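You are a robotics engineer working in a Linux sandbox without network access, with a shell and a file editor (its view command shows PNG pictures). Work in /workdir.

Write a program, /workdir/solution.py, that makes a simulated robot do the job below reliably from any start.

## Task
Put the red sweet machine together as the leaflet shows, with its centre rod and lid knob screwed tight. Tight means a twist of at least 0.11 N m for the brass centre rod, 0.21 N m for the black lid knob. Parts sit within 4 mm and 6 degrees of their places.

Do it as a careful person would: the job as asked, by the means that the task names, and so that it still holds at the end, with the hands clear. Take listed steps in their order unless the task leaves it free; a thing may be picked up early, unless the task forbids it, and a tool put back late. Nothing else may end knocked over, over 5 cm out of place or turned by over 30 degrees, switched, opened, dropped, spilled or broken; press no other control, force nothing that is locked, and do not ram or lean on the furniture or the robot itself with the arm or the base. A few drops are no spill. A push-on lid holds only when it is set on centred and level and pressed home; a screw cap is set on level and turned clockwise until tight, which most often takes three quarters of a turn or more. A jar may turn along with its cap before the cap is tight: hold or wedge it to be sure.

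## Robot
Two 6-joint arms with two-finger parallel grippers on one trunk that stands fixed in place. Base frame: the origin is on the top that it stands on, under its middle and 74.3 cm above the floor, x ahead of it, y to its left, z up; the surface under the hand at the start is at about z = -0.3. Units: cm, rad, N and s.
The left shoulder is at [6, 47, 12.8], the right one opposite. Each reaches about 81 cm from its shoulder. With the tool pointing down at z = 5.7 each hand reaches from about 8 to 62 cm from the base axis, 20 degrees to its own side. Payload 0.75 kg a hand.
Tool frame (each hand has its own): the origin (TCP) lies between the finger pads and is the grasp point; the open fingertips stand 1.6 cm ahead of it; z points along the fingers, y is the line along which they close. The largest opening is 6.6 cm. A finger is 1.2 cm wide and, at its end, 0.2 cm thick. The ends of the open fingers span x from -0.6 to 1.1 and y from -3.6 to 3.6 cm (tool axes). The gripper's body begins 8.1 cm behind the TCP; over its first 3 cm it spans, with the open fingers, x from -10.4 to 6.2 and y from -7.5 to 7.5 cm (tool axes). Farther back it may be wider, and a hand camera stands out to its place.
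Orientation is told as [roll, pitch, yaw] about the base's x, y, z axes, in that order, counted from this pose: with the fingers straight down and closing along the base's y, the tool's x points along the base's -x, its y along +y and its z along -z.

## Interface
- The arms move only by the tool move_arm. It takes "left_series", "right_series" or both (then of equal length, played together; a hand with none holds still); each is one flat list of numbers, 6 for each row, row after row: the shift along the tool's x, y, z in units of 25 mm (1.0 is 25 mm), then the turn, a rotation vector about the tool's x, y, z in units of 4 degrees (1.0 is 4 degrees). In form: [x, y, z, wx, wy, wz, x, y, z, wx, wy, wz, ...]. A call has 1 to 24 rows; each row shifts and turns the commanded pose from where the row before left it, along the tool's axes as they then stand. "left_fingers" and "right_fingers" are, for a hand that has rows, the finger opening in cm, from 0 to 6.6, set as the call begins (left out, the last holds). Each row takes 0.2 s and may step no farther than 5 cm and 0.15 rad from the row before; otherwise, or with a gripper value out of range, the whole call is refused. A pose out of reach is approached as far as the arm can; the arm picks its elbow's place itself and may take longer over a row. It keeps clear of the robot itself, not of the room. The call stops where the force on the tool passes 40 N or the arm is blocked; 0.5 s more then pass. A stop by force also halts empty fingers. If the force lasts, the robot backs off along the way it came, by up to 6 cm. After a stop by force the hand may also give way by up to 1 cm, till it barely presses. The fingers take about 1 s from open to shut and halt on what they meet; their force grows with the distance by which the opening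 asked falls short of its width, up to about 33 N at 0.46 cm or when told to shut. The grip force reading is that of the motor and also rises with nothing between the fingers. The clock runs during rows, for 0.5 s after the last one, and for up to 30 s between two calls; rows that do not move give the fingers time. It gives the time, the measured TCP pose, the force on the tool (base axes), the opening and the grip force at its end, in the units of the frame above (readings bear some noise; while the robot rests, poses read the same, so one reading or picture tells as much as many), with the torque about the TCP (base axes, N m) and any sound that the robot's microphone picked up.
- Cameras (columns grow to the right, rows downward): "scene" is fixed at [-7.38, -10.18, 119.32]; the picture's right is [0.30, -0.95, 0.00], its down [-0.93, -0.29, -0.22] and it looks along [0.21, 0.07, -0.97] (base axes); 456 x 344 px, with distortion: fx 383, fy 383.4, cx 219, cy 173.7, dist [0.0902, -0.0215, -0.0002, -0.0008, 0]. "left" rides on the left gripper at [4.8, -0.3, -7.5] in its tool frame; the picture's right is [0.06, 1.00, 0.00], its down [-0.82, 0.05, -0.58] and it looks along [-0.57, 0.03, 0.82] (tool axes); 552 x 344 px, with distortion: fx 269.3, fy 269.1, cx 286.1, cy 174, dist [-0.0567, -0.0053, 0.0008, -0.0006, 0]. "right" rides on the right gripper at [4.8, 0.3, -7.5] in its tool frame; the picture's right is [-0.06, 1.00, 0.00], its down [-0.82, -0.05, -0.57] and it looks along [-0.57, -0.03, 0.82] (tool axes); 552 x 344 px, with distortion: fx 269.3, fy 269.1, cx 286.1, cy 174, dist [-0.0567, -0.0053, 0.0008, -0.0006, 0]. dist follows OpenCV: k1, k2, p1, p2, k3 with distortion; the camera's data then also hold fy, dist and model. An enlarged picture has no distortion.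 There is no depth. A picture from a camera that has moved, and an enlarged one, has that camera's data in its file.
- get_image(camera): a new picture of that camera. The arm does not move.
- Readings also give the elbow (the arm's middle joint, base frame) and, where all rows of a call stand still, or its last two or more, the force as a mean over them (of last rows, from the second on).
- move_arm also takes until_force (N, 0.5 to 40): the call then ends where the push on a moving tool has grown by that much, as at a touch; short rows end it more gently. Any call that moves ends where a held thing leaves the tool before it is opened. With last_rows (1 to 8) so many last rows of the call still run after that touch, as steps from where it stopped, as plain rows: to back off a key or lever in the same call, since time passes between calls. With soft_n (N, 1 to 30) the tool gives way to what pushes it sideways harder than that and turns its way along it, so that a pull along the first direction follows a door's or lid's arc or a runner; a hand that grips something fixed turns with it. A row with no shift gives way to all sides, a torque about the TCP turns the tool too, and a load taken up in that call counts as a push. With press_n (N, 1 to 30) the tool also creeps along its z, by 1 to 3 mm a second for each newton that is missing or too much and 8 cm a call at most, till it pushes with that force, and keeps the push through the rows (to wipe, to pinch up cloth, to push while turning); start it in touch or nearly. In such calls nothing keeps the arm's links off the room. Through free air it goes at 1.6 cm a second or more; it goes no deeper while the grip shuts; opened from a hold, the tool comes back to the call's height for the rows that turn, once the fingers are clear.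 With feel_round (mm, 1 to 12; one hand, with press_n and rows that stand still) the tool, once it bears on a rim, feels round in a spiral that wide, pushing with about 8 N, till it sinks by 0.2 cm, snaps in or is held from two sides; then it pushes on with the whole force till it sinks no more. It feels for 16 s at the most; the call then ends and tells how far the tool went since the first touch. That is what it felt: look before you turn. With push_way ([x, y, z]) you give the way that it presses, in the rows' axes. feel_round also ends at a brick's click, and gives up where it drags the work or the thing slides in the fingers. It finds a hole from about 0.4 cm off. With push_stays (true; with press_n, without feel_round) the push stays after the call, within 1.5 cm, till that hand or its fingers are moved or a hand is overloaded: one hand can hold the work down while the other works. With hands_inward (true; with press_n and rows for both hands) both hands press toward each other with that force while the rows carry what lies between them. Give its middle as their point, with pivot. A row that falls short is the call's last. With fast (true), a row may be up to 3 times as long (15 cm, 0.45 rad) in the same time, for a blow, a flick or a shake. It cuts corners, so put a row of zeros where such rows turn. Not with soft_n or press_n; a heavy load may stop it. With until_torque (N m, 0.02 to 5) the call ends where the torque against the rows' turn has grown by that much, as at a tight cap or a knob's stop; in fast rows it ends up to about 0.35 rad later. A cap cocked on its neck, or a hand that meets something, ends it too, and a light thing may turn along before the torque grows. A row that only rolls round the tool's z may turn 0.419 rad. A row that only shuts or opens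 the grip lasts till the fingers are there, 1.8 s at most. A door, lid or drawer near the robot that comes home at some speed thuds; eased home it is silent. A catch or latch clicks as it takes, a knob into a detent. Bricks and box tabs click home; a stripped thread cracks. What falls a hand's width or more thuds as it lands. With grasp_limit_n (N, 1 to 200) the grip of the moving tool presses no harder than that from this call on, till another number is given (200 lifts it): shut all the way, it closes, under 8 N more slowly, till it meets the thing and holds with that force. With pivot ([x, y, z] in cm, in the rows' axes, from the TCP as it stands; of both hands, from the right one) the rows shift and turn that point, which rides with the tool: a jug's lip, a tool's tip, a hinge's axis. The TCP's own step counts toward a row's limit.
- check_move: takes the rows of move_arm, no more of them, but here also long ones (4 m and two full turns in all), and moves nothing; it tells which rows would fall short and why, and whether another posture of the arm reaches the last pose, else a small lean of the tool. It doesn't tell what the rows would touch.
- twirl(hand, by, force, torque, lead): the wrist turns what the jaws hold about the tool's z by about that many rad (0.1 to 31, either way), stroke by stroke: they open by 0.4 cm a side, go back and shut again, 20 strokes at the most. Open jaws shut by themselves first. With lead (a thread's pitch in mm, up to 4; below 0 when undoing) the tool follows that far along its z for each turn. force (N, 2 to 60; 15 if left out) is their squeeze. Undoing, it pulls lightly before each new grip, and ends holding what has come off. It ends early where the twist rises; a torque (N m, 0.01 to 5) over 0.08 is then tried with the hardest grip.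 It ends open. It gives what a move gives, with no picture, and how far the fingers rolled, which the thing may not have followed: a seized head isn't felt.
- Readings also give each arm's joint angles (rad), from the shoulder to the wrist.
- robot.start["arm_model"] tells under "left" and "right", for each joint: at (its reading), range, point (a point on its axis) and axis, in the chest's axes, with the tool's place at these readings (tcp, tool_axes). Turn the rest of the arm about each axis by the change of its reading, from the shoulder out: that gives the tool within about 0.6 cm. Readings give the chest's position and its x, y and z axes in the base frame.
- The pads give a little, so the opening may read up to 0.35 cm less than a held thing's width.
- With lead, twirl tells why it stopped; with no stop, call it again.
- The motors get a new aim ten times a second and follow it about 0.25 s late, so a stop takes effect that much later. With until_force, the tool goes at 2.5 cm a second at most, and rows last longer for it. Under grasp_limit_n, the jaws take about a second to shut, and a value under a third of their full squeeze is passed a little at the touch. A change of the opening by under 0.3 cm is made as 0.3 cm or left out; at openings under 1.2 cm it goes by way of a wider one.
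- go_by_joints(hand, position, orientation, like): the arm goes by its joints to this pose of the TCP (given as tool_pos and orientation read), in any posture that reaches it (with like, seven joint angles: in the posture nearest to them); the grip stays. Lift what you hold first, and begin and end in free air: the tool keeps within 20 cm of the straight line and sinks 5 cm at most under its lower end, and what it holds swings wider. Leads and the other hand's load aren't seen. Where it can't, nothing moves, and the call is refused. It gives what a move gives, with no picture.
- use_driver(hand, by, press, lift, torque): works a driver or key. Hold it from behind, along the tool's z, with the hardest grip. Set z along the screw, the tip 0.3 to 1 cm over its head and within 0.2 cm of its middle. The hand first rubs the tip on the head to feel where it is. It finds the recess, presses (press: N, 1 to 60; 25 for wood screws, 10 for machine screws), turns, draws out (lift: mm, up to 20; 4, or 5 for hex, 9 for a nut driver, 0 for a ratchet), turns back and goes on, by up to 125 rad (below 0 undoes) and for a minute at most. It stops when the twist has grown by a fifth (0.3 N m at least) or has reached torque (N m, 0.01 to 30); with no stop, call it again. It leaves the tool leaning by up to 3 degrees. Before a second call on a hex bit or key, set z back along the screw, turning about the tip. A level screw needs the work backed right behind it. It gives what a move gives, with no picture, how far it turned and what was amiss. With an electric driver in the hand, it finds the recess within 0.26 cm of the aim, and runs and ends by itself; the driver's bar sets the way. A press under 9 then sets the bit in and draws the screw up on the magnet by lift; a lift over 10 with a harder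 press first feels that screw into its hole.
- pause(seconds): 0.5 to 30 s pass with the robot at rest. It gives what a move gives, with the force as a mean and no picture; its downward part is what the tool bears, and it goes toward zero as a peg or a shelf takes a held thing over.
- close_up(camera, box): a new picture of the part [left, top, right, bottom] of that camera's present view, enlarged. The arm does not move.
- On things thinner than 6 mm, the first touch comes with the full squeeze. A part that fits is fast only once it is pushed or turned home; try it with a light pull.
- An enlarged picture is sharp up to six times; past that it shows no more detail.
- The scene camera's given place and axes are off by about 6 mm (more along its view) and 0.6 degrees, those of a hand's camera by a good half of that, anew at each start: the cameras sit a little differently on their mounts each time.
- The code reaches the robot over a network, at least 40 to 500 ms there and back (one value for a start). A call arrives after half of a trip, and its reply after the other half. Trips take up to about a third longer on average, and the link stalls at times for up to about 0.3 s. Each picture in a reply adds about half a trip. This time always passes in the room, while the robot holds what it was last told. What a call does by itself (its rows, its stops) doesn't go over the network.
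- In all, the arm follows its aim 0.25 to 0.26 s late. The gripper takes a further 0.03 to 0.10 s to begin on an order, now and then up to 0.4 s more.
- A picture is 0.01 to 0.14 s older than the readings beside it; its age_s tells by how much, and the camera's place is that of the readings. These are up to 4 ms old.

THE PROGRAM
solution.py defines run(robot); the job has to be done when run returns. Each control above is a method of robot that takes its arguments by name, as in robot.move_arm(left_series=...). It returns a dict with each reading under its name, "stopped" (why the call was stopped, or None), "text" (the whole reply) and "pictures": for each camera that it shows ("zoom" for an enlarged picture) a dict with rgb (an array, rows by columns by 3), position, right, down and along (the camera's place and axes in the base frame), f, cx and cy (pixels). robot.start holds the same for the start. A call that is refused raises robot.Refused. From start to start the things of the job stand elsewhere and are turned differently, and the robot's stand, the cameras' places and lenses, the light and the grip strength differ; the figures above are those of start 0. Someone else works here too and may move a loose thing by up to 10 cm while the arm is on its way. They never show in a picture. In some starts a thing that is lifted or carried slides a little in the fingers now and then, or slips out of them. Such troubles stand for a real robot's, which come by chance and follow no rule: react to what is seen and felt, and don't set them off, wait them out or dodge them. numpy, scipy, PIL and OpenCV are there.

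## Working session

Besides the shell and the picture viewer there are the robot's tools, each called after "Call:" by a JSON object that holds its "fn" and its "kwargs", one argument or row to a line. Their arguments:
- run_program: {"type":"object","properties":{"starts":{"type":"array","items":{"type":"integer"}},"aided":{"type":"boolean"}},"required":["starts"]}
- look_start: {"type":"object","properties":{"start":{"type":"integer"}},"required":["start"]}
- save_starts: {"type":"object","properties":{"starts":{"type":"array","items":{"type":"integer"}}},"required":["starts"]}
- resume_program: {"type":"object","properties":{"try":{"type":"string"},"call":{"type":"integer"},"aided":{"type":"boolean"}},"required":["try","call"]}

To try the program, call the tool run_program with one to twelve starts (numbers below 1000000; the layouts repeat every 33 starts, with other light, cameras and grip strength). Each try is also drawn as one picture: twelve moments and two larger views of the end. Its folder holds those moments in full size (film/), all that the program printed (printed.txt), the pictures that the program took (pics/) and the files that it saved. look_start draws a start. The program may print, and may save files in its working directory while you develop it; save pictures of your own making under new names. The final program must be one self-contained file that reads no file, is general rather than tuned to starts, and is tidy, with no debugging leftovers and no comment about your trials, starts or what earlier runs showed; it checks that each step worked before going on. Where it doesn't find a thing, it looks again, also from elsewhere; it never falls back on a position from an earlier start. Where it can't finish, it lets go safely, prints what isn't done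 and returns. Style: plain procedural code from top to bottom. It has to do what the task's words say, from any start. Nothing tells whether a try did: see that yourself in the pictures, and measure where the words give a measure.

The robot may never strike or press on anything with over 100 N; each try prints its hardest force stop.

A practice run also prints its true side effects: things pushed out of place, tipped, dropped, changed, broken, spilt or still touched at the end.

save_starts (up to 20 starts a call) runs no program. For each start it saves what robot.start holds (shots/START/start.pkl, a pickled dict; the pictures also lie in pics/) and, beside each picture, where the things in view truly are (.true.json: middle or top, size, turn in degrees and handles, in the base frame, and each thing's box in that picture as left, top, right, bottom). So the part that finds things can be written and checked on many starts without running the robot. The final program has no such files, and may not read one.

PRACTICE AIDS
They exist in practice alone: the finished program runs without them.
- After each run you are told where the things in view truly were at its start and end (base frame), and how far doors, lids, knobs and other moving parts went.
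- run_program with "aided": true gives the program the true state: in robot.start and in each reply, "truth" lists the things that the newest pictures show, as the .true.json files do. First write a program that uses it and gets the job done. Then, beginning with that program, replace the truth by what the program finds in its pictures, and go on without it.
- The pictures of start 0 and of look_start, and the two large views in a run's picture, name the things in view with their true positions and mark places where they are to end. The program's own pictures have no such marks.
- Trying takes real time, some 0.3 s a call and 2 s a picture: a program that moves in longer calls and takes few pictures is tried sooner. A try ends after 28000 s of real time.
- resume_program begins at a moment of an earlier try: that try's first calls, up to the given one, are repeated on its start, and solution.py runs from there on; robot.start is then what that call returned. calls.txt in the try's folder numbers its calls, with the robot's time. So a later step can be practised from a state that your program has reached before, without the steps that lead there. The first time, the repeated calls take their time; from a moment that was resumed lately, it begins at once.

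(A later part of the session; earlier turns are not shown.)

```bash
cd /workdir/dev; cat s1_geom.py s2_plan.py
```

```text
"""Assemble the sweet machine in the order of its leaflet.

Lengths are in cm and poses are 4 x 4 matrices. The world frame is the base frame with z = 0 on the table.
"""
from functools import cache

import cv2
import numpy as np
from scipy.optimize import least_squares
from scipy.spatial.transform import Rotation

HANDS = ("left", "right")
OTHER = {"left": "right", "right": "left"}
ARM = {}  # per hand: joint readings, joint command, opening, calibration and what it holds
THING = {}  # per thing: its kind and its pose
SCENE = {}  # lens and pose of the fixed camera
DICE = np.random.default_rng(0)  # draws viewpoints and detours


# ---------------------------------------------------------------- poses

def rot(vector):
    return cv2.Rodrigues(np.asarray(vector, float))[0]


def rotvec(R):
    return Rotation.from_matrix(R[:3, :3]).as_rotvec()


def frame(p=(0, 0, 0), R=np.eye(3)):
    T = np.eye(4)
    T[:3, :3], T[:3, 3] = R, p
    return T


def shift(x=0.0, y=0.0, z=0.0):
    return frame((x, y, z))


def turn(x=0.0, y=0.0, z=0.0):
    return frame(R=rot((x, y, z)))


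def twist(six):
    return frame(six[:3], rot(six[3:6]))


def inv(T):
    return frame(-T[:3, :3].T @ T[:3, 3], T[:3, :3].T)


def apply(T, points):
    return np.asarray(points, float) @ T[:3, :3].T + T[:3, 3]


def unit(v):
    return v / np.maximum(np.linalg.norm(v, axis=-1, keepdims=True), 1e-9)


def between(A, B, share):
    return frame(A[:3, 3] + share * (B[:3, 3] - A[:3, 3]), A[:3, :3] @ rot(share * rotvec(inv(A) @ B)))


def apart(A, B):
    """Distance and angle between two poses."""
    return np.linalg.norm(A[:3, 3] - B[:3, 3]), np.linalg.norm(rotvec(inv(A) @ B))


def yaw_of(T):
    return np.arctan2(T[1, 0], T[0, 0])


def circle(count):
    return np.arange(count) * 2 * np.pi / count


def lattice(x, y, z, pitch):
    axes = [pitch * np.arange(-round(half / pitch), round(half / pitch) + 1) for half in (x, y, z)]
    return np.stack(np.meshgrid(*axes), -1).reshape(-1, 3)


# ---------------------------------------------------------------- arms

DOWN = frame(R=np.diag([-1.0, 1.0, -1.0]))
UPPER_ARM, FOREARM, WRIST, ELBOW_BEND = 30.585, 30.0, 19.97, 0.196
FINGERTIP, OPEN = 1.6, 6.6
SHOULDER = {"left": shift(6, 47, 12.8), "right": shift(6, -47, 12.8)}
MIRROR = {"left": np.array([-1, 1, 1, -1, 1, -1]), "right": np.ones(6)}
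LOWEST = np.array([-2.2, -1.6, 0.30, -2.6, 0.12, -2.9])
HIGHEST = np.array([2.2, 1.10, 2.90, 2.6, 2.08, 2.9])


def chain(q):
    """Tool pose, joint points and joint axes, seen from the shoulder."""
    waist = rot((0, 0, q[0]))
    elbow = waist @ (np.sin(q[1] + ELBOW_BEND), 0, np.cos(q[1] + ELBOW_BEND)) * UPPER_ARM
    forearm = waist @ rot((0, q[1] + q[2], 0))
    wrist = elbow + forearm[:, 2] * FOREARM
    rolled = forearm @ rot((0, 0, q[3]))
    R = rolled @ rot((0, q[4], 0)) @ rot((0, 0, q[5]))
    points = np.array([(0, 0, 0), (0, 0, 0), elbow, wrist, wrist, wrist])
    axes = np.array([(0, 0, 1), waist[:, 1], waist[:, 1], forearm[:, 2], rolled[:, 1], R[:, 2]])
    return frame(wrist + R[:, 2] * WRIST, R), points, axes


def jacobian(q):
    T, points, axes = chain(q)
    return np.vstack([np.cross(axes, T[:3, 3] - points).T, axes.T])


def set_calibration(hand, values):
    """values: six joint offsets, the error of the camera's mount and the error of the shoulder's place."""
    arm = ARM[hand]
    arm.update(calibration=values, offset=values[:6], eye=arm["mount"] @ twist(values[6:12]),
               base=SHOULDER[hand] @ twist(values[12:]))


def tool(hand, q=None):
    """Where the tool truly is at these joint readings."""
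    arm = ARM[hand]
    return arm["base"] @ chain((arm["q"] if q is None else q) + arm["offset"])[0]


def joints(hand, T):
    """The joint readings that put the tool at T, or None if it is out of reach."""
    T = inv(ARM[hand]["base"]) @ T
    wrist = T[:3, 3] - T[:3, 2] * WRIST
    cosine = (wrist @ wrist - UPPER_ARM ** 2 - FOREARM ** 2) / (2 * UPPER_ARM * FOREARM)
    if abs(cosine) >= 1:
        return None
    bend = np.arccos(cosine)
    lean = np.arctan2(np.hypot(*wrist[:2]), wrist[2]) - np.arctan2(FOREARM * np.sin(bend), UPPER_ARM + FOREARM * cosine)
    waist = np.arctan2(wrist[1], wrist[0])
    M = (rot((0, 0, waist)) @ rot((0, lean + bend, 0))).T @ T[:3, :3]
    q = [waist, lean - ELBOW_BEND, bend + ELBOW_BEND, np.arctan2(M[1, 2], M[0, 2]),
         np.arccos(np.clip(M[2, 2], -1, 1)), np.arctan2(M[2, 1], -M[2, 0])]
    return q - ARM[hand]["offset"]


def free_hand(point):
    """The empty hand that is nearer to the point."""
    return min(HANDS, key=lambda hand: (bool(ARM[hand]["held"]), np.linalg.norm(SHOULDER[hand][:3, 3] - point)))


def reach(hand, T, spare=0.0):
    """Like joints, but only within the joints' ranges."""
    q = joints(hand, T)
    return q if q is not None and (q > LOWEST + spare).all() and (q < HIGHEST - spare).all() else None


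# ---------------------------------------------------------------- shapes

def box(half_x, half_y, bottom, top, x=0.0, y=0.0):
    return (x, y, (bottom + top) / 2, half_x, half_y, (top - bottom) / 2, 0)


def cylinder(radius, bottom, top, x=0.0, y=0.0):
    return (x, y, (bottom + top) / 2, radius, radius, (top - bottom) / 2, 1)


# Each shape stands on its origin. The body's origin is under its spindle, and its front faces -y.
DECK, WELL, SPINDLE_TOP, SOCKET = 10.5, 8.7, 13.7, 5.2
POST_LENGTH, PANE_HEIGHT = 12.8, 10.9
CORNERS = [(1, 1), (-1, 1), (-1, -1), (1, -1)]
SHAPE = {
    "body": [box(7.8, 9.5, 0, 1.2, y=-1.7), box(6.7, 6.7, 1.2, WELL), cylinder(0.36, WELL, SPINDLE_TOP),
             box(6.7, 1.4, WELL, DECK, y=5.3), box(6.7, 1.4, WELL, DECK, y=-5.3),
             box(1.4, 6.7, WELL, DECK, x=5.3), box(1.4, 6.7, WELL, DECK, x=-5.3),
             box(0.28, 0.6, 4.7, 9.45, 3.33, -7.3), box(0.28, 0.6, 4.7, 9.45, -3.33, -7.3),
             box(3.0, 2.0, 1.2, 3.0, y=-8.8)],
    "coin plate": [box(2.95, 0.29, 0, 5.5), box(1.1, 0.9, 1.4, 3.6, y=-1.2), box(2.1, 0.4, 2.1, 3.0, y=-2.5)],
    "wheel": [cylinder(3.75, 0, 1), cylinder(1.19, 1, 2.4)],
    "stirrer": [cylinder(1.19, 0, 1.4), box(3.4, 0.17, 0.08, 0.42), box(0.17, 3.4, 0.08, 0.42)],
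    "rod": [cylinder(1.08, 0, 1.5), cylinder(0.68, 1.5, 5.5), cylinder(0.98, 5.5, 8.3), cylinder(0.36, 8.3, 12)],
    "post": [box(0.8, 0.8, 0, POST_LENGTH)],
    "pane": [box(4.75, 0.15, 0, PANE_HEIGHT)],
    "lid": [box(6.6, 6.6, 0, 1.2), cylinder(1.8, 1.2, 2.8)],
    "knob": [cylinder(1.56, 0, 1.8)],
    "post rack": [box(6, 10, 0, 2)],
    "pane rack": [box(6.2, 10, 0, 2.6)],
    "leaflet": [box(21, 0.6, 0, 0.3 + 1.99 * i, y=1.15 * i - 9.1) for i in range(14)],
    "clutter": [box(36, 70, 0, 14, 30)],  # stands for all that has not been found yet
    "room": [cylinder(6.4, 0, 8, -2.6), cylinder(3.5, 0, 90, -3), box(5, 100, 0, 100, 80)]
            + [cylinder(8, 0, 12, 6, y) for y in (-47, 47)] + [box(17, 11, 0, 1.5, 0, y) for y in (-47, 47)],
}
SHAPE = {kind: np.array(solids, float) for kind, solids in (SHAPE | {"front": SHAPE["body"]}).items()}


def kind_of(name):
    return THING[name]["kind"]


def holder(name):
    return next((hand for hand in HANDS if ARM[hand]["held"] == name), None)


def pose_of(name):
    hand = holder(name)
    return tool(hand) @ ARM[hand]["grip"] if hand else THING[name]["pose"]


def set_pose(name, T):
    hand = holder(name)
    THING[name]["pose"] = T
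    if hand:
        ARM[hand]["grip"] = inv(tool(hand)) @ T


def bounding_ball(solids):
    low, high = (solids[:, :3] - solids[:, 3:6]).min(0), (solids[:, :3] + solids[:, 3:6]).max(0)
    return (low + high) / 2, np.linalg.norm(high - low) / 2


BOUNDS = {kind: bounding_ball(solids) for kind, solids in SHAPE.items()}


def middle_of(kind):
    return BOUNDS[kind][0]


def distance_to(kind, T, points):
    """Signed distance from each point to a shape at pose T."""
    solids = SHAPE[kind]
    local = apply(inv(T), points)[:, None] - solids[:, :3]
    out = np.abs(local) - solids[:, 3:6]
    is_round = solids[:, 6] > 0
    out[:, is_round, 0] = np.hypot(local[:, is_round, 0], local[:, is_round, 1]) - solids[is_round, 3]
    out[:, is_round, 1] = -99
    return (np.linalg.norm(np.maximum(out, 0), axis=2) + np.minimum(out.max(2), 0)).min(1)


def skin_of(kind, pitch):
    """Points spread over the surface of a shape."""
    points = []
    for solid in SHAPE[kind]:
        axes = [np.linspace(-1, 1, int(2 * half / pitch) + 2) for half in solid[3:6]]
        grid = np.stack(np.meshgrid(*axes), -1).reshape(-1, 3)
        grid = grid[np.abs(grid).max(1) == 1]
        if solid[6]:
            grid[:, :2] = unit(grid[:, :2]) * np.abs(grid[:, :2]).max(1, keepdims=True)
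        points.append(solid[:3] + grid * solid[3:6])
    return np.vstack(points)


SKIN = {kind: skin_of(kind, 7 if kind == "leaflet" else 1.3) for kind in SHAPE if kind not in ("room", "clutter")}


def points_of(name):
    return apply(pose_of(name), SKIN[kind_of(name)])


def finger_section(depth):
    """Half width, inner face and outer face of a shut finger, that far behind its tip."""
    return 0.6 + 2.1 * min(depth / 6.6, 1), 0.08 * depth, 0.2 + 2.45 * min(depth / 5.6, 1)


def gripper_balls():
    """Balls that fill the shut gripper: x, y, z, radius, and the side to which each moves on opening."""
    balls = [(4.8, 0, -7.7, 1.4, 0), (3, 0, -8.4, 0.9, 0), (-9.5, 0, -11.6, 2.9, 0), (-6, 0, -12.6, 2.3, 0),
             (-1, 0, -12.5, 3.8, 0), (-0.5, 0, -16.5, 4.2, 0), (0, 0, -20, 4.2, 0)]
    balls += [(x, y, -8.6, 1.8, 0) for x in (-1.3, 1.0) for y in np.linspace(-6.4, 6.4, 8)]
    for depth in (0.12, 0.6, 1.2, 1.9, 2.7, 3.6, 4.6, 5.8, 7.2):
        half, inner, outer = finger_section(depth)
        radius = (outer - inner) / 2
        balls += [(x * (half - 0.8 * radius), side * (inner + radius), FINGERTIP - depth, radius, side)
                  for x in (-1, -0.33, 0.33, 1) for side in (-1, 1)]
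    return np.array(balls)


GRIPPER = gripper_balls()


def hand_balls(T, width):
    centres = GRIPPER[:, :3] + np.outer(GRIPPER[:, 4], (0, width / 2, 0))
    return apply(T, centres), GRIPPER[:, 3]


def arm_balls(hand, q=None, width=None):
    arm = ARM[hand]
    T, points, _ = chain((arm["q"] if q is None else q) + arm["offset"])
    centres, radii = hand_balls(arm["base"] @ T, arm["width"] if width is None else width)
    shares = np.linspace(0, 1, 8)[:, None]
    links = np.vstack([points[2] * shares[4:], points[2] + (points[3] - points[2]) * shares[1:7]])
    return np.vstack([centres, apply(arm["base"], links)]), np.r_[radii, 4.5, 5, 5.5, 5.5, 5, 4, 3.5, 3.5, 3.5, 3.5]


def free_space(points, ignore=()):
    """Distance from each point to the table and to what stands on it."""
    held = [arm["held"] for arm in ARM.values()]
    nearest = points[:, 2]
    for name, thing in THING.items():
        if thing["pose"] is not None and name not in ignore and name not in held:
            nearest = np.minimum(nearest, distance_to(thing["kind"], thing["pose"], points))
    return nearest


def load_points(hand, q=None):
    arm = ARM[hand]
    return apply(tool(hand, q) @ arm["grip"], SKIN[THING[arm["held"]]["kind"]]) if arm["held"] else np.zeros((0, 3))


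def with_load(hand, q=None, width=None):
    centres, radii = arm_balls(hand, q, width)
    load = load_points(hand, q)
    return np.vstack([centres, load]), np.r_[radii, np.full(len(load), 0.3)]


def gap_between(first, second):
    squares = (first[0] ** 2).sum(1)[:, None] + (second[0] ** 2).sum(1) - 2 * first[0] @ second[0].T
    return (np.sqrt(np.maximum(squares, 0)) - first[1][:, None] - second[1]).min()


def clearance(hand, q, width=None):
    """Smallest gap between the arm with its load and everything else."""
    centres, radii = with_load(hand, q, width)
    return min((free_space(centres) - radii).min(), gap_between((centres, radii), with_load(OTHER[hand])) - 1)


# ---------------------------------------------------------------- where the parts go, and how they are held

POST_TOP = WELL + POST_LENGTH
THREAD = 0.5  # how far the rod and the knob sink as they are screwed on
ROD_TOP, LID_FOOT = 24.6, 20.7

# Per kind, in the leaflet's order: the height of its foot when set in place, how far above that it first meets
# its seat, the number of turns at which it looks alike, and how far above its place the fingers let it go.
SEAT = {
    "coin plate": (5.0, 4.4, 1, 1.8),
    "wheel": (WELL, SPINDLE_TOP - WELL, 3, 0),
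    "stirrer": (WELL + 2.4, SPINDLE_TOP - WELL - 2.4, 4, 0),
    "rod": (SPINDLE_TOP - 0.6, 0.6, 24, 0),
    "post": (WELL, DECK - WELL, 4, 0),
    "pane": (DECK, POST_TOP - DECK, 2, 0),
    "lid": (LID_FOOT, ROD_TOP - LID_FOOT, 4, 0),
    "knob": (ROD_TOP - 0.6, 0.6, 24, 0),
}
# How each part may rest on the table. The coin plate leans on its lower edge and its handle.
RESTING = {kind: [np.eye(4)] for kind in SHAPE} | {
    "coin plate": [shift(z=0.29 * np.sin(0.7)) @ turn(x=0.7)],
    "rod": [np.eye(4), shift(z=1.08) @ turn(x=np.pi / 2 + 0.015)],
    "post": [shift(z=0.8) @ turn(x=np.pi / 2)],
    "pane": [shift(z=0.15) @ turn(x=np.pi / 2)],
}
HANDED_OVER = ("rod", "post", "pane")  # too unsteady to be stood on the table between two grasps
HOVER = 1.4


def places(kind):
    """The poses, in the body's frame, that parts of this kind have in the finished machine."""
    height = SEAT[kind][0]
    if kind == "post":
        return [shift(x * SOCKET, y * SOCKET, height) for x, y in CORNERS]
    if kind == "pane":
        return [turn(z=angle) @ shift(0, SOCKET, height) for angle in circle(4)]
    return [shift(0, -7.08 if kind == "coin plate" else 0, height)]


def nearest_goal(kind, place, T):
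    """Of the alike turns in which a part fills its place, the one nearest to the pose T."""
    return min((place @ turn(z=angle) for angle in circle(SEAT[kind][2])), key=lambda goal: apart(pose_of("body") @ goal, T)[1])


def pinch(point, yaw, tilt, width, cost):
    """A grasp whose fingers bear on the point, a little behind their tips. Its pose is the tool's, seen from the part."""
    pose = frame(point) @ turn(z=yaw) @ turn(y=-np.radians(tilt)) @ DOWN @ shift(z=0.6 - FINGERTIP)
    return dict(pose=pose, width=width, opening=min(width + 1.8, OPEN), tilt=tilt, cost=cost + (tilt / 40) ** 2)


def pinches(kind):
    tilts = (0, 8, -8, 16, -16, 25, -25, 35, -35, 45, -45, 55)
    steep = tilts + (-55, 65, -65, 78, -78, 90, -90)
    if kind == "coin plate":
        return [pinch((0, 0, 4.7), yaw + np.pi / 2, tilt, 5.9, 0) for yaw in circle(2) for tilt in tilts]
    if kind == "post":
        return [pinch((0, 0, z), yaw, tilt, 1.6, abs(z - 9.5) / 5) for z in (8, 9.5, 11.3) for yaw in circle(4) for tilt in steep]
    if kind == "pane":
        return [pinch((x, 0, z), yaw, tilt, 0.3, abs(z - 8.6) / 5 + abs(x) / 5) for x in (0, -2, 2) for z in (7, 8.6, 9.8)
                for yaw in circle(2) for tilt in steep]
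    if kind == "rod":
        return [pinch((0, 0, 6.5), yaw, tilt, 1.96, 0) for yaw in circle(24) for tilt in steep]
    holds = {"wheel": [(1.75, 2.36, 0)], "stirrer": [(0.85, 2.36, 0), (1.25, 2.36, 1)], "lid": [(2.05, 3.5, 0)], "knob": [(0.9, 3.1, 0)]}
    return [pinch((0, 0, height + min(abs(tilt), 35) / 150), yaw, tilt, width, cost)
            for height, width, cost in holds[kind] for yaw in circle(24) for tilt in tilts]


def fits_hand(kind, grasp):
    """Whether nothing but the pads touches the part."""
    centres, radii = hand_balls(grasp["pose"], grasp["width"] + 0.3)
    gaps = distance_to(kind, np.eye(4), centres) - radii
    return gaps.min() > 0.08 and gaps[GRIPPER[:, 4] == 0].min() > 0.5


def back_off(kind, pose):
    """How far the tool draws back along its axis till the fingertips are well clear of the part."""
    points = apply(inv(pose), SKIN[kind])
    return FINGERTIP + 2.0 - points[np.abs(points[:, 0]) < 2.2, 2].min(initial=FINGERTIP)


GRASPS = {kind: [dict(grasp, away=back_off(kind, grasp["pose"])) for grasp in pinches(kind) if fits_hand(kind, grasp)]
          for kind in SEAT}


# ---------------------------------------------------------------- choosing hands and grasps

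def cheapest(options, extra_cost, leeway=0.15):
    """Within leeway, the option with the least sum of its own cost (its first item) and a slow, non-negative extra cost."""
    best, least = None, np.inf
    for option in sorted(options, key=lambda option: option[0]):
        if option[0] >= least - leeway:
            break
        cost = option[0] + extra_cost(*option[1:])
        if cost < least:
            best, least = (cost,) + tuple(option[1:]), cost
    return best


def cost_of(option):
    return option[0] if option else np.inf


def strain(hand, poses):
    """A cost for running through these tool poses in one posture: infinite if the arm can't."""
    cost, before = 0, None
    for T in poses:
        q = reach(hand, T, 0.02)
        if q is None or q[2] < 0.46 or (before is not None and np.abs(q - before).max() > 1.2):
            return np.inf
        cost = max(cost, 4 * max(0, 0.7 - q[2]) + 4 * max(0, 0.5 - q[4]) + 3 * max(0, q[4] - 1.95))
        before = q
    return cost


def squeeze(hand, poses, width, name, least=0.25):
    """A cost for the lack of room around the hand at these tool poses: infinite if it would touch."""
    gap = np.inf
    for T in poses:
        centres, radii = arm_balls(hand, joints(hand, T), width)
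        gaps = free_space(centres, (name,)) - radii
        gaps += np.where(radii < 0.3, 0.6 * (gaps >= centres[:, 2] - radii), -0.3 * (radii > 1.3))
        if gaps.min() < least or (centres[:, 2] - radii).min() < 0.1:
            return np.inf
        gap = min(gap, gaps.min())
    return 2 * max(0, 0.8 - gap)


def pick_poses(kind, T, grasp):
    """The tool at the part, half way and all the way back from it, and with the part lifted."""
    at = T @ grasp["pose"]
    lift = {"pane": 4.0, "post": 3.5}.get(kind, 3.0)
    return [at, at @ shift(z=-grasp["away"] / 2), at @ shift(z=-grasp["away"]), shift(z=lift) @ at]


def hover_height(kind):
    foot, entry, _, _ = SEAT[kind]
    return max(entry, DECK - foot) + HOVER


def place_poses(kind, goal, grasp):
    """The tool over the seat, half way down, right down, where it lets go, and drawn back."""
    at = THING["body"]["pose"] @ goal @ grasp["pose"]
    top, short = hover_height(kind), SEAT[kind][3]
    low = shift(z=short) @ at
    return [shift(z=top) @ at, shift(z=(top + short) / 2) @ at, at, low, low @ shift(z=1.2 - grasp["away"])]


def pick_room(name, T, hand, grasp, least=0.25):
    return squeeze(hand, pick_poses(kind_of(name), T, grasp), grasp["opening"], name, least)


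def ways_to_hold(name):
    """(cost, hand, grasp) for the hold that a hand has on the part, or else for each grasp that is within reach."""
    hand, kind = holder(name), kind_of(name)
    if hand:
        return [(0, hand, ARM[hand]["grasp"])]
    ways = [(strain(hand, pick_poses(kind, pose_of(name), grasp)) + grasp["cost"], hand, grasp) for hand in HANDS for grasp in GRASPS[kind]]
    return [way for way in ways if way[0] < np.inf]


def room_to_hold(name, hand, grasp):
    return 0 if holder(name) else pick_room(name, pose_of(name), hand, grasp)


def goals_in_reach(kind, place, hand, grasp):
    """(cost, goal) for each of the alike turns in which this hold can bring the part to its place."""
    goals = [place @ turn(z=angle) for angle in circle(SEAT[kind][2])]
    ways = [(strain(hand, place_poses(kind, goal, grasp)), goal) for goal in goals]
    return [way for way in ways if way[0] < np.inf]


def best_goal(name, place, hand, grasp):
    def room(goal):
        poses = place_poses(kind_of(name), goal, grasp)
        return max(squeeze(hand, poses[3:], min(grasp["width"] + 0.8, OPEN), name, 0.1),
                   squeeze(hand, [poses[i] for i in (3, 1, 0)], grasp["width"] - 0.1, name, 0.15))

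    return cheapest(goals_in_reach(kind_of(name), place, hand, grasp), room)


def ways_to_place(kind, place):
    """(cost, hand, grasp) for each hold with which the place is within reach."""
    ways = [(min(map(cost_of, goals_in_reach(kind, place, hand, grasp)), default=np.inf) + grasp["cost"], hand, grasp)
            for hand in HANDS for grasp in GRASPS[kind]]
    return [way for way in ways if way[0] < np.inf]


def plan_direct(name, place):
    """The best (cost, hand, grasp) that takes the part to its place in one grasp, or None."""
    def extra_cost(hand, grasp):
        cost = cost_of(best_goal(name, place, hand, grasp))
        return cost + room_to_hold(name, hand, grasp) if cost < np.inf else cost

    return cheapest(ways_to_hold(name), extra_cost)


def free_spots(name):
    """Resting poses on clear parts of the table."""
    spots = lattice(18, 36, 0, 6) + (26, 0, 0)
    room = np.min([distance_to(thing["kind"], thing["pose"], spots + (0, 0, 1)) for other, thing in THING.items()
                   if other != name and thing["pose"] is not None], axis=0)
    rest = RESTING[kind_of(name)][0]
    rest = frame(apply(rest, middle_of(kind_of(name))) * (-1, -1, 0)) @ rest
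    size = np.linalg.norm(apply(rest, SKIN[kind_of(name)])[:, :2], axis=1).max()
    return [frame(spot) @ turn(z=yaw) @ rest for spot in spots[np.argsort(-room)][:(room > size + 2).sum()] for yaw in circle(8)]


def meeting_poses():
    """Poses in the air, beside the machine, at which a part may change hands."""
    body = THING["body"]["pose"][:3, 3]
    return [frame(spot) @ turn(z=yaw) @ turn(y=lean) @ shift(z=-8) for lean in (0, -0.6, 0.6)
            for spot in lattice(8, 20, 0, 8) + (27, 0, 27) if np.hypot(*(spot - body)[:2]) > 14 for yaw in circle(12)]


def hands_agree(giving, taking):
    """Whether two hands can hold a part by these grasps, and come and go, without meeting."""
    return all(gap_between(hand_balls(giving["pose"] @ shift(z=-first), giving["opening"]),
                           hand_balls(taking["pose"] @ shift(z=-second), taking["opening"])) > 0.8
               for first, second in ((0, 0), (3, 0), (0, 3)))


def plan_two_grasps(name, place):
    """The best (hand, grasp, pose between, second hand, second grasp) by way of the table or the other hand, or None.

    Without a place, any second grasp will do.
    """
    kind = kind_of(name)
    in_air = kind in HANDED_OVER
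    stops = meeting_poses() if in_air else free_spots(name)
    firsts = ways_to_hold(name)
    seconds = [(g["cost"], hand, g) for hand in HANDS for g in GRASPS[kind]] if place is None else ways_to_place(kind, place)
    ways = firsts + seconds

    @cache
    def room_at_end(i):
        if i < len(firsts):
            return room_to_hold(name, *ways[i][1:])
        return 0 if place is None else cost_of(best_goal(name, place, *ways[i][1:]))

    @cache
    def strains(i):
        return np.array([strain(ways[i][1], pick_poses(kind, stop, ways[i][2])) for stop in stops])

    def room_between(stop, holds):
        cost = sum(pick_room(name, stop, hand, grasp, 2.5 if in_air else 0.6) for _, hand, grasp in holds)
        if in_air and cost < np.inf:
            arms = [arm_balls(hand, joints(hand, stop @ grasp["pose"]), grasp["opening"]) for _, hand, grasp in holds]
            if gap_between(*arms) < 0.7 or free_space(apply(stop, SKIN[kind]), (name,)).min() < 3:
                return np.inf
        return cost

    @cache
    def best_stop(i, j):
        return cheapest([(cost, stop, (ways[i], ways[j])) for cost, stop in zip(strains(i) + strains(j), stops)], room_between, 0.5)

    def extra_cost(i, j):
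        if room_at_end(i) == np.inf or room_at_end(j) == np.inf or (in_air and not hands_agree(ways[i][2], ways[j][2])):
            return np.inf
        return room_at_end(i) + room_at_end(j) + cost_of(best_stop(i, j))

    best = cheapest([(ways[i][0] + ways[j][0], i, j) for i in range(len(firsts)) for j in range(len(firsts), len(ways))
                     if ways[i][1] != ways[j][1] or not in_air], extra_cost, 0.8)
    return best and ways[best[1]][1:] + (best_stop(*best[1:])[1],) + ways[best[2]][1:]
```

```bash
cd /workdir/dev; cat s3_motion.py s7_job.py
```

```text
# ---------------------------------------------------------------- moving

class Trouble(Exception):
    """A step did not work out."""


PARKED = np.array([0, -0.55, 1.55, 0, 1.95, 0])
STIFFNESS = np.array([4300, 26500, 22700, 7800, 3700, 1000])  # N cm per rad


def take_readings(reply):
    """Joint readings are coarse; the finer reading of the TCP sharpens them."""
    for hand, arm in ARM.items():
        if hand + "_tool_pos" in reply:
            q = np.delete(reply[hand + "_joint angles"], 2) * MIRROR[hand]
            J = jacobian(q)[:3]
            miss = reply[hand + "_tool_pos"] - (SHOULDER[hand] @ chain(q)[0])[:3, 3]
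            arm["q"] = q + J.T @ np.linalg.solve(J @ J.T + 150 * np.eye(3), miss)
            arm["width"] = reply[hand + "_grip_width"]
    return reply


def give(q):
    """How far each joint sags under the arm's weight, and how far it trails its command while it moves."""
    T, points, axes = chain(q)
    spans = T[:3, 3] + points[3] - 2 * points
    spans[1] += points[2]
    levers = -np.cross(axes, spans)[:, 2] / 100
    return (levers * (0, 0.0165, 0.015, 0.055, 0.025, 0),
            np.abs(levers) * (0, 0.0117, 0.0115, 0, 0, 0) + (0.0018, 0.0001, 0.0001, 0.0015, 0.0023, 0.003))


def anchor(robot, hand):
    """Make the commanded pose known by sending the arm to where it stands."""
    arm = ARM[hand]
    command = arm["q"] - give(arm["q"])[0]
    T = SHOULDER[hand] @ chain(command)[0]
    take_readings(robot.go_by_joints(hand=hand, position=T[:3, 3].tolist(),
                                     orientation=Rotation.from_matrix((T @ DOWN)[:3, :3]).as_euler("xyz").tolist(),
                                     like=np.insert(command * MIRROR[hand], 2, 0).tolist()))
    arm.update(command=command, anchored=True)


def play(robot, hand, commands, **options):
    """Send joint commands as rows of tool steps."""
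    arm = ARM[hand]
    for first in range(0, len(commands), 24):
        rows = []
        for command in commands[first:first + 24]:
            step = inv(chain(arm["command"])[0]) @ chain(command)[0]
            rows += (step[:3, 3] / 2.5).tolist() + (np.degrees(rotvec(step)) / 4).tolist()
            arm["command"] = command
        try:
            reply = take_readings(robot.move_arm(**{hand + "_series": rows}, **options))
        except robot.Refused as refusal:
            reply = {"stopped": refusal}
        if reply["stopped"]:
            arm.update(command=arm["q"], anchored=False)
            if arm["held"] and "left the tool" in str(reply["stopped"]):
                THING[arm["held"]].update(pose=pose_of(arm["held"]), lost=True)
                arm["held"] = None
            elif "body" in THING:
                THING["body"]["lost"] = True
            raise Trouble(f"the {hand} arm stopped: {reply['stopped']}")
    return reply


def follow(robot, hand, path, press=0.0, **options):
    """Run through joint readings, leading each joint by what it loses to weight and friction. press is a push downward in N."""
    arm = ARM[hand]
    if not arm["anchored"]:
        anchor(robot, hand)
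    start = turning_point = arm["q"]
    commands = []
    for q in path:
        sag, friction = give(q)
        push = -press * jacobian(q)[2] / STIFFNESS
        moved = np.abs(q - turning_point) > 0.0008
        arm["way"] = np.where(moved, np.sign(q - turning_point), np.where(np.abs(push) > 0.001, np.sign(push), arm["way"]))
        turning_point = np.where(moved, q, turning_point)
        commands.append(q - sag + arm["way"] * friction * arm["drag"] + arm["trim"] + push)
    reply = play(robot, hand, commands, **options)
    if not press:
        lag = 0.15 * (np.abs(path[-1] - start) > 0.02) * np.clip(path[-1] - arm["q"], -0.006, 0.006)
        arm["trim"] = np.clip(arm["trim"] + lag, -0.008, 0.008)
        arm["drag"] = np.clip(arm["drag"] + lag * arm["way"] / friction, 0.7, 1.3)
    return reply


def line(hand, A, B, pace):
    distance, angle = apart(A, B)
    count = int(max(distance / pace, angle / min(0.12, 0.1 * pace))) + 1
    path = [joints(hand, between(A, B, (i + 1) / count)) for i in range(count)]
    if any(q is None for q in path) or np.abs(np.diff([joints(hand, A)] + path, axis=0)).max() > 1:
        raise Trouble(f"a straight move of the {hand} hand is out of reach")
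    return path


def glide(robot, hand, *poses, pace=1.0, **options):
    """Move the tool along straight lines, by at most pace per row."""
    stops = (tool(hand),) + poses
    return follow(robot, hand, [q for A, B in zip(stops, poses) for q in line(hand, A, B, pace)], **options)


def nudge(robot, hand, step):
    """Shift the command without turning it. A tiny roll to and fro makes the arm take up even the smallest step."""
    now = tool(hand, ARM[hand]["command"])
    commands = line(hand, now, frame(step) @ now, 0.3)
    return play(robot, hand, commands + [commands[-1] + (0, 0, 0, 0, 0, 0.0014), commands[-1]])


def settle(robot, hand, T, within=0.1):
    """Bring the fingertips closely to their place."""
    for _ in range(5):
        miss = apply(T, (0, 0, 1)) - apply(tool(hand), (0, 0, 1))
        if np.abs(miss).max() < within:
            return
        nudge(robot, hand, miss * (0.6, 0.6, 0.9))


def set_fingers(robot, hand, width, rows=3, **options):
    return play(robot, hand, [ARM[hand]["command"]] * rows, **{hand + "_fingers": float(min(width, OPEN))}, **options)


def joint_steps(a, b, pace):
    """Postures on the straight way from a to b, such that nothing moves much farther than pace between them."""
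    probes = [chain(a + (b - a) * share)[0] for share in np.linspace(0, 1, 5)]
    length = 4 * max(max(distance, 28 * angle) for distance, angle in map(apart, probes, probes[1:]))
    count = int(max(length, 15 * np.abs(b - a).max()) / pace) + 1
    return [a + (b - a) * (i + 1) / count for i in range(count)]


def route(hand, goal):
    """Postures that lead to the goal clear of everything, or None."""
    start = ARM[hand]["q"]
    ends = [(tool(hand, q), clearance(hand, q) - 0.15) for q in (start, goal)]
    checked = {}

    def is_free(q):
        T = tool(hand, q)
        return clearance(hand, q) >= min(2.5, *(gap + 0.2 * max(0, apart(T, end)[0] - 3) for end, gap in ends))

    def is_open(a, b):
        key = a.tobytes() + b.tobytes()
        if key not in checked:
            steps = joint_steps(a, b, 2.0)
            checked[key] = all(map(is_free, steps[::-4] + steps))
        return checked[key]

    def exits(q):
        T = tool(hand, q)
        moved = [joints(hand, pose) for pose in (shift(z=3) @ T, shift(z=7) @ T, shift(z=14) @ T, T @ shift(z=-6))]
        raised = [q - (0, angle, 0, 0, -angle, 0) for angle in (0.15, 0.35)]
        inside = [np.clip(p, LOWEST, HIGHEST) for p in moved + raised if p is not None]
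        return [p for p in inside if np.abs(p - q).max() < 1 and is_open(q, p)]

    if is_open(start, goal):
        return [goal]
    outs, ins = [[]] + [[q] for q in exits(start)], [[]] + [[q] for q in exits(goal)]
    middles = [[], [PARKED], ARM[hand]["trail"]]
    for _ in range(30):
        q = start + (goal - start) * DICE.uniform(0, 1, 6)
        q[:3] += DICE.uniform((-0.4, -0.8, -0.5), (0.4, 0, 0.5))
        middles.append([np.clip(q, LOWEST, HIGHEST)])
    paths = [[start] + out + middle + back + [goal] for out in outs for middle in middles for back in ins]
    for path in sorted(paths, key=lambda p: np.linalg.norm(np.diff(p, axis=0) * (3, 3, 2, 1, 1, 1), axis=1).sum()):
        if all(map(is_open, path, path[1:])):
            return path[1:]
    return None


def travel(robot, hand, goal, stops=None):
    """Go to a posture through free air, by these stops if its route is known."""
    arm = ARM[hand]
    if goal is None:
        raise Trouble(f"a pose is out of the {hand} arm's reach")
    if np.abs(goal - arm["q"]).max() < 0.02:
        return
    stops = stops or route(hand, goal)
    if not stops:
        raise Trouble(f"no clear way for the {hand} arm")
    starts, path = [arm["q"]] + stops[:-1], []
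    arm["trail"] = [] if goal is PARKED else starts[::-1] + arm["trail"][:8]
    for a, b in zip(starts, stops):
        steps = joint_steps(a, b, 3.0 if arm["held"] else 3.4)
        path += [(2 * a + steps[0]) / 3] + steps[:-1] + [(2 * b + ([a] + steps)[-2]) / 3, b]
    follow(robot, hand, path)


def park(robot, hand):
    travel(robot, hand, PARKED)
    if not ARM[hand]["held"] and ARM[hand]["width"] < OPEN - 0.4:
        set_fingers(robot, hand, OPEN, 1)


# ---------------------------------------------------------------- measuring parts closely

def fit_held(name, views):
    """Fit a held part where it should be and where it may have slid to. The second has to fit clearly better."""
    T, pads = pose_of(name), tool(holder(name)) @ shift(z=1)
    swung = [pads @ turn(y=angle) @ inv(pads) @ T for angle in np.linspace(-0.3, 0.3, 25)]
    slid = match(name, swung, lattice(1.2, 0.2, 1.2, 0.2) @ pads[:3, :3].T, views, 0.25)[1]
    first, second = (refine(name, start, views, (0.2, 0.15, 0.2, 0.02, 0.04, 0.02), pads, 0.25) for start in (T, slid))
    return second if second["share"] > first["share"] + 0.06 and second["count"] > first["count"] else first


def look_again(robot, hand, name, earlier):
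    """Fit a part's pose to earlier views and a new one. The new one counts most: it shares the errors of the hand."""
    view = photograph(robot, hand, points_of(name), 1.8)
    views = earlier + [view]
    fit = fit_held(name, views) if holder(name) else fit_resting(name, [pose_of(name)], views)
    fit = fit_one_view(name, fit["pose"], view)
    if fit["share"] < 0.5 and not holder(name):
        THING["body" if THING[name].get("fitted") else name]["lost"] = True
        raise Trouble(f"the {name} isn't where it was")
    set_pose(name, fit["pose"])
    return views


def views_around(robot, hand, name):
    """Two pictures of a part at the machine, from different sides."""
    views, tried = [], []
    for _ in range(5):
        points = np.vstack([points_of(name)[::len(SKIN[kind_of(name)]) // 30 + 1], deck_points()])
        go_and_see(robot, hand, points, (20, 38), from_new_side(tried, points, 0.65), (name, "body"))
        tried.append(sight(hand))
        stood = pose_of("body")
        view = machine_view(robot, hand, name)
        views = [dict(old, pose=pose_of("body") @ inv(stood) @ old["pose"]) for old in views] + [view] * bool(view)
        if len(views) == 2:
            return views
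    THING["body"]["lost"] = True
    raise Trouble("the machine isn't where it was")


def measure_hold(robot, hand):
    """Measure the held part against the machine, so that the hand's own errors drop out."""
    arm = ARM[hand]
    name = arm["held"]
    stood = pose_of("body")
    views = views_around(robot, OTHER[hand], name)
    if apart(stood, pose_of("body"))[0] > 0.8 or apart(stood, pose_of("body"))[1] > 0.1:
        raise Trouble("the machine has been moved")
    travel(robot, OTHER[hand], PARKED)
    own = machine_view(robot, hand, name, slack=0)
    fit = fit_held(name, views + [own] * bool(own))
    if fit["share"] < 0.4:
        raise Trouble(f"the {name} can't be made out in the fingers")
    set_pose(name, fit["pose"])
    distance, angle = apart(inv(arm["grip"]), arm["grasp"]["pose"])
    if distance > 0.6 or angle > 0.09:
        arm["grasp"] = dict(arm["grasp"], pose=inv(arm["grip"]), away=back_off(kind_of(name), inv(arm["grip"])))
        raise Trouble(f"the {name} has slid in the fingers")


# ---------------------------------------------------------------- taking and leaving parts

def grips(hand, grasp):
    return max(grasp["width"] - 0.45, 0.1) < ARM[hand]["width"] < grasp["width"] + 0.35


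def release(robot, hand):
    arm = ARM[hand]
    set_pose(arm["held"], pose_of(arm["held"]))
    arm["held"] = None
    set_fingers(robot, hand, arm["grasp"]["width"] + 0.8, 5)
    glide(robot, hand, tool(hand) @ shift(z=1.2 - arm["grasp"]["away"]), pace=0.7)


def close_in(robot, hand, name, grasp):
    """Look at a part from two sides and bring the open fingers around it."""
    def before():
        return pick_poses(kind_of(name), pose_of(name), grasp)[2]

    ARM[hand]["grasp"] = grasp
    last_side = unit((before() @ ARM[hand]["eye"])[:3, 3] - points_of(name).mean(0))
    go_and_see(robot, hand, points_of(name), (16, 26),
               lambda way: abs(unit(way) @ last_side - 0.65) + 3 * max(0, 0.6 - unit(way)[2]), (name,))
    views = look_again(robot, hand, name, [])
    set_fingers(robot, hand, max(grasp["opening"], 4.5), 1)
    travel(robot, hand, joints(hand, before()))
    look_again(robot, hand, name, views)
    set_fingers(robot, hand, grasp["opening"], 1)
    at = pose_of(name) @ grasp["pose"]
    glide(robot, hand, at @ shift(z=1 - grasp["away"]), at @ shift(z=-0.5), pace=0.7)
    glide(robot, hand, at, pace=0.2)
    settle(robot, hand, at)


def pick(robot, hand, name, grasp):
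    """Take a part from where it rests, or from the other hand."""
    giver = holder(name)
    close_in(robot, hand, name, grasp)
    at, _, before, lifted = pick_poses(kind_of(name), pose_of(name), grasp)
    set_fingers(robot, hand, 0, 6)
    if not grips(hand, grasp):
        set_fingers(robot, hand, grasp["opening"], 5)
        glide(robot, hand, before, pace=0.7)
        raise Trouble(f"the fingers missed the {name}")
    off = inv(tool(hand)) @ at
    if giver:
        release(robot, giver)
    else:
        THING[name]["home"] = pose_of(name)
    ARM[hand].update(held=name, grip=shift(off[0, 3], 0, off[2, 3]) @ turn(y=rotvec(off)[1]) @ inv(grasp["pose"]))
    if giver:
        park(robot, giver)
    else:
        glide(robot, hand, lifted, pace=0.5)


def lower(robot, hand, aim, entry, floor, berth=(0, 0)):
    """Lower the held part till it is floor above the aim, or till it bears on something. Returns its height above the aim.

    It is steered closely over the aim till it has sunk to entry, and keeps the berth till shortly before that.
    """
    def offset():
        return pose_of(ARM[hand]["held"])[:3, 3] - aim[:3, 3]

    stall, waits, free_force = 0, 0, 1
    for _ in range(70):
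        side, height = offset()[:2], offset()[2]
        above = height > entry + 0.05 and stall < 0.3
        if height < floor + 0.1 or (height < entry and np.abs(side).max() > 0.7):
            break
        side -= np.multiply(berth, height > entry + 0.9) if above else np.clip(side, -0.18, 0.18)
        drop = 0.2 if abs(height - entry) < 0.9 or height < max(floor, 0) + 0.9 else 0.35 if above else 0.6
        if above and height < entry + 0.45 and np.abs(side).max() > 0.07 and waits < 5:
            drop, waits = 0, waits + 1
        force = nudge(robot, hand, np.r_[-0.6 * side, -drop])[hand + "_wrist_force"][2]
        sinks = height - offset()[2] > max(0.4 * drop, 0.05)
        stall = 0 if sinks else stall + drop
        if stall > 1.15 or force > free_force + (5 if stall > 0.3 else 14):
            break
        if sinks and above:
            free_force = max(free_force, force)
    return offset()[2]


def set_down(robot, hand, spot):
    arm = ARM[hand]
    name = arm["held"]
    entry = 2 if kind_of(name) in RACKS else 0.2
    travel(robot, hand, joints(hand, shift(z=3 + entry / 2) @ spot @ inv(arm["grip"])))
    glide(robot, hand, shift(z=1 + entry) @ spot @ inv(arm["grip"]), pace=0.4)
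    lower(robot, hand, spot, entry, -0.6)
    nudge(robot, hand, (0, 0, 0.4))
    release(robot, hand)
    set_pose(name, spot)
    park(robot, hand)


# ---------------------------------------------------------------- fitting parts to the machine

def insert(robot, hand, goal):
    """Lower the held part into its seat. Where it meets the rim, lift it and try again a little to one side."""
    arm = ARM[hand]
    kind = kind_of(arm["held"])
    _, entry, _, short = SEAT[kind]
    berth = -0.3 * (kind == "coin plate") * pose_of("body")[:2, 1]  # the plate has to pass the edge of the deck
    low_enough = 3 if kind == "pane" else short + min(0.6, entry / 2)  # from there it slides home by itself
    for scatter in (0, 0.03, 0.07):
        aim = pose_of("body") @ goal @ shift(*DICE.normal(0, scatter, 2))
        hover = shift(*berth, hover_height(kind)) @ aim @ inv(arm["grip"])
        rise = shift(z=max(hover[2, 3] - tool(hand)[2, 3], 0)) @ tool(hand)
        glide(robot, hand, between(rise, hover, 0.5), hover, shift(z=-0.3) @ hover, pace=0.3)
        settle(robot, hand, shift(z=-0.3) @ hover, 0.35)
        if lower(robot, hand, aim, entry, short or -0.6, berth) < low_enough:
            nudge(robot, hand, (0, 0, 0.4 * (short == 0)))
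            return
    glide(robot, hand, hover, pace=0.4)
    raise Trouble(f"the {arm['held']} doesn't go into its seat")


def inspect(robot, hand, name, goal):
    """Check from two sides that a part sits in its place."""
    views = views_around(robot, hand, name)
    place = THING["body"]["pose"] @ goal
    fit = refine(name, place, views, (0.2, 0.2, 0.3, 0.02, 0.02, 0.05), place, 0.3)
    distance, angle = apart(fit["pose"], place)
    if fit["share"] < 0.4 or distance > 0.35:
        THING[name]["lost"] = True
        raise Trouble(f"the {name} isn't in its place")
    THING[name].update(pose=fit["pose"], fitted=True)


def carry_over(robot, hand, place):
    """Bring the held part down to just above its place. Returns the turn in which it is to go in."""
    name, grasp = ARM[hand]["held"], ARM[hand]["grasp"]
    best = best_goal(name, place, hand, grasp)
    if not best:
        raise Trouble(f"this hold doesn't bring the {name} to its place")
    hover = place_poses(kind_of(name), best[1], grasp)[0]
    higher = next(pose for pose in (shift(z=z) @ hover for z in (1.5, 1, 0.5, 0)) if reach(hand, pose) is not None)
    travel(robot, hand, joints(hand, higher))
    glide(robot, hand, hover, pace=0.4)
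    return best[1]


def advance(robot, kind, place):
    """Bring a part of this kind one grasp nearer to the place. Returns whether it is there."""
    names = [name for name, thing in THING.items() if thing["kind"] == kind and not thing.get("fitted")]
    for name in names:
        goal = nearest_goal(kind, place, pose_of(name))
        if not holder(name) and apart(pose_of("body") @ goal, pose_of(name))[0] < 0.6:
            inspect(robot, free_hand(pose_of(name)[:3, 3]), name, goal)
            return True
    names = [name for name in names if holder(name)] or names
    direct, name = min(((plan_direct(name, place), name) for name in names), key=lambda pair: cost_of(pair[0]))
    plan = direct and direct[1:]
    while not plan and names:
        name = names.pop()
        plan = plan_two_grasps(name, place)
    plan = plan or plan_two_grasps(name, None)
    if not plan:
        raise Trouble(f"no grasp brings a {kind} to its place")
    hand, grasp = plan[:2]
    park(robot, OTHER[hand])
    if not holder(name):
        pick(robot, hand, name, grasp)
    if direct:
        goal = carry_over(robot, hand, place)
        measure_hold(robot, hand)
        insert(robot, hand, goal)
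        release(robot, hand)
        inspect(robot, hand, name, goal)
    elif kind in HANDED_OVER:
        travel(robot, hand, joints(hand, plan[2] @ grasp["pose"]))
        pick(robot, plan[3], name, plan[4])
    else:
        set_down(robot, hand, plan[2])
    return bool(direct)
```

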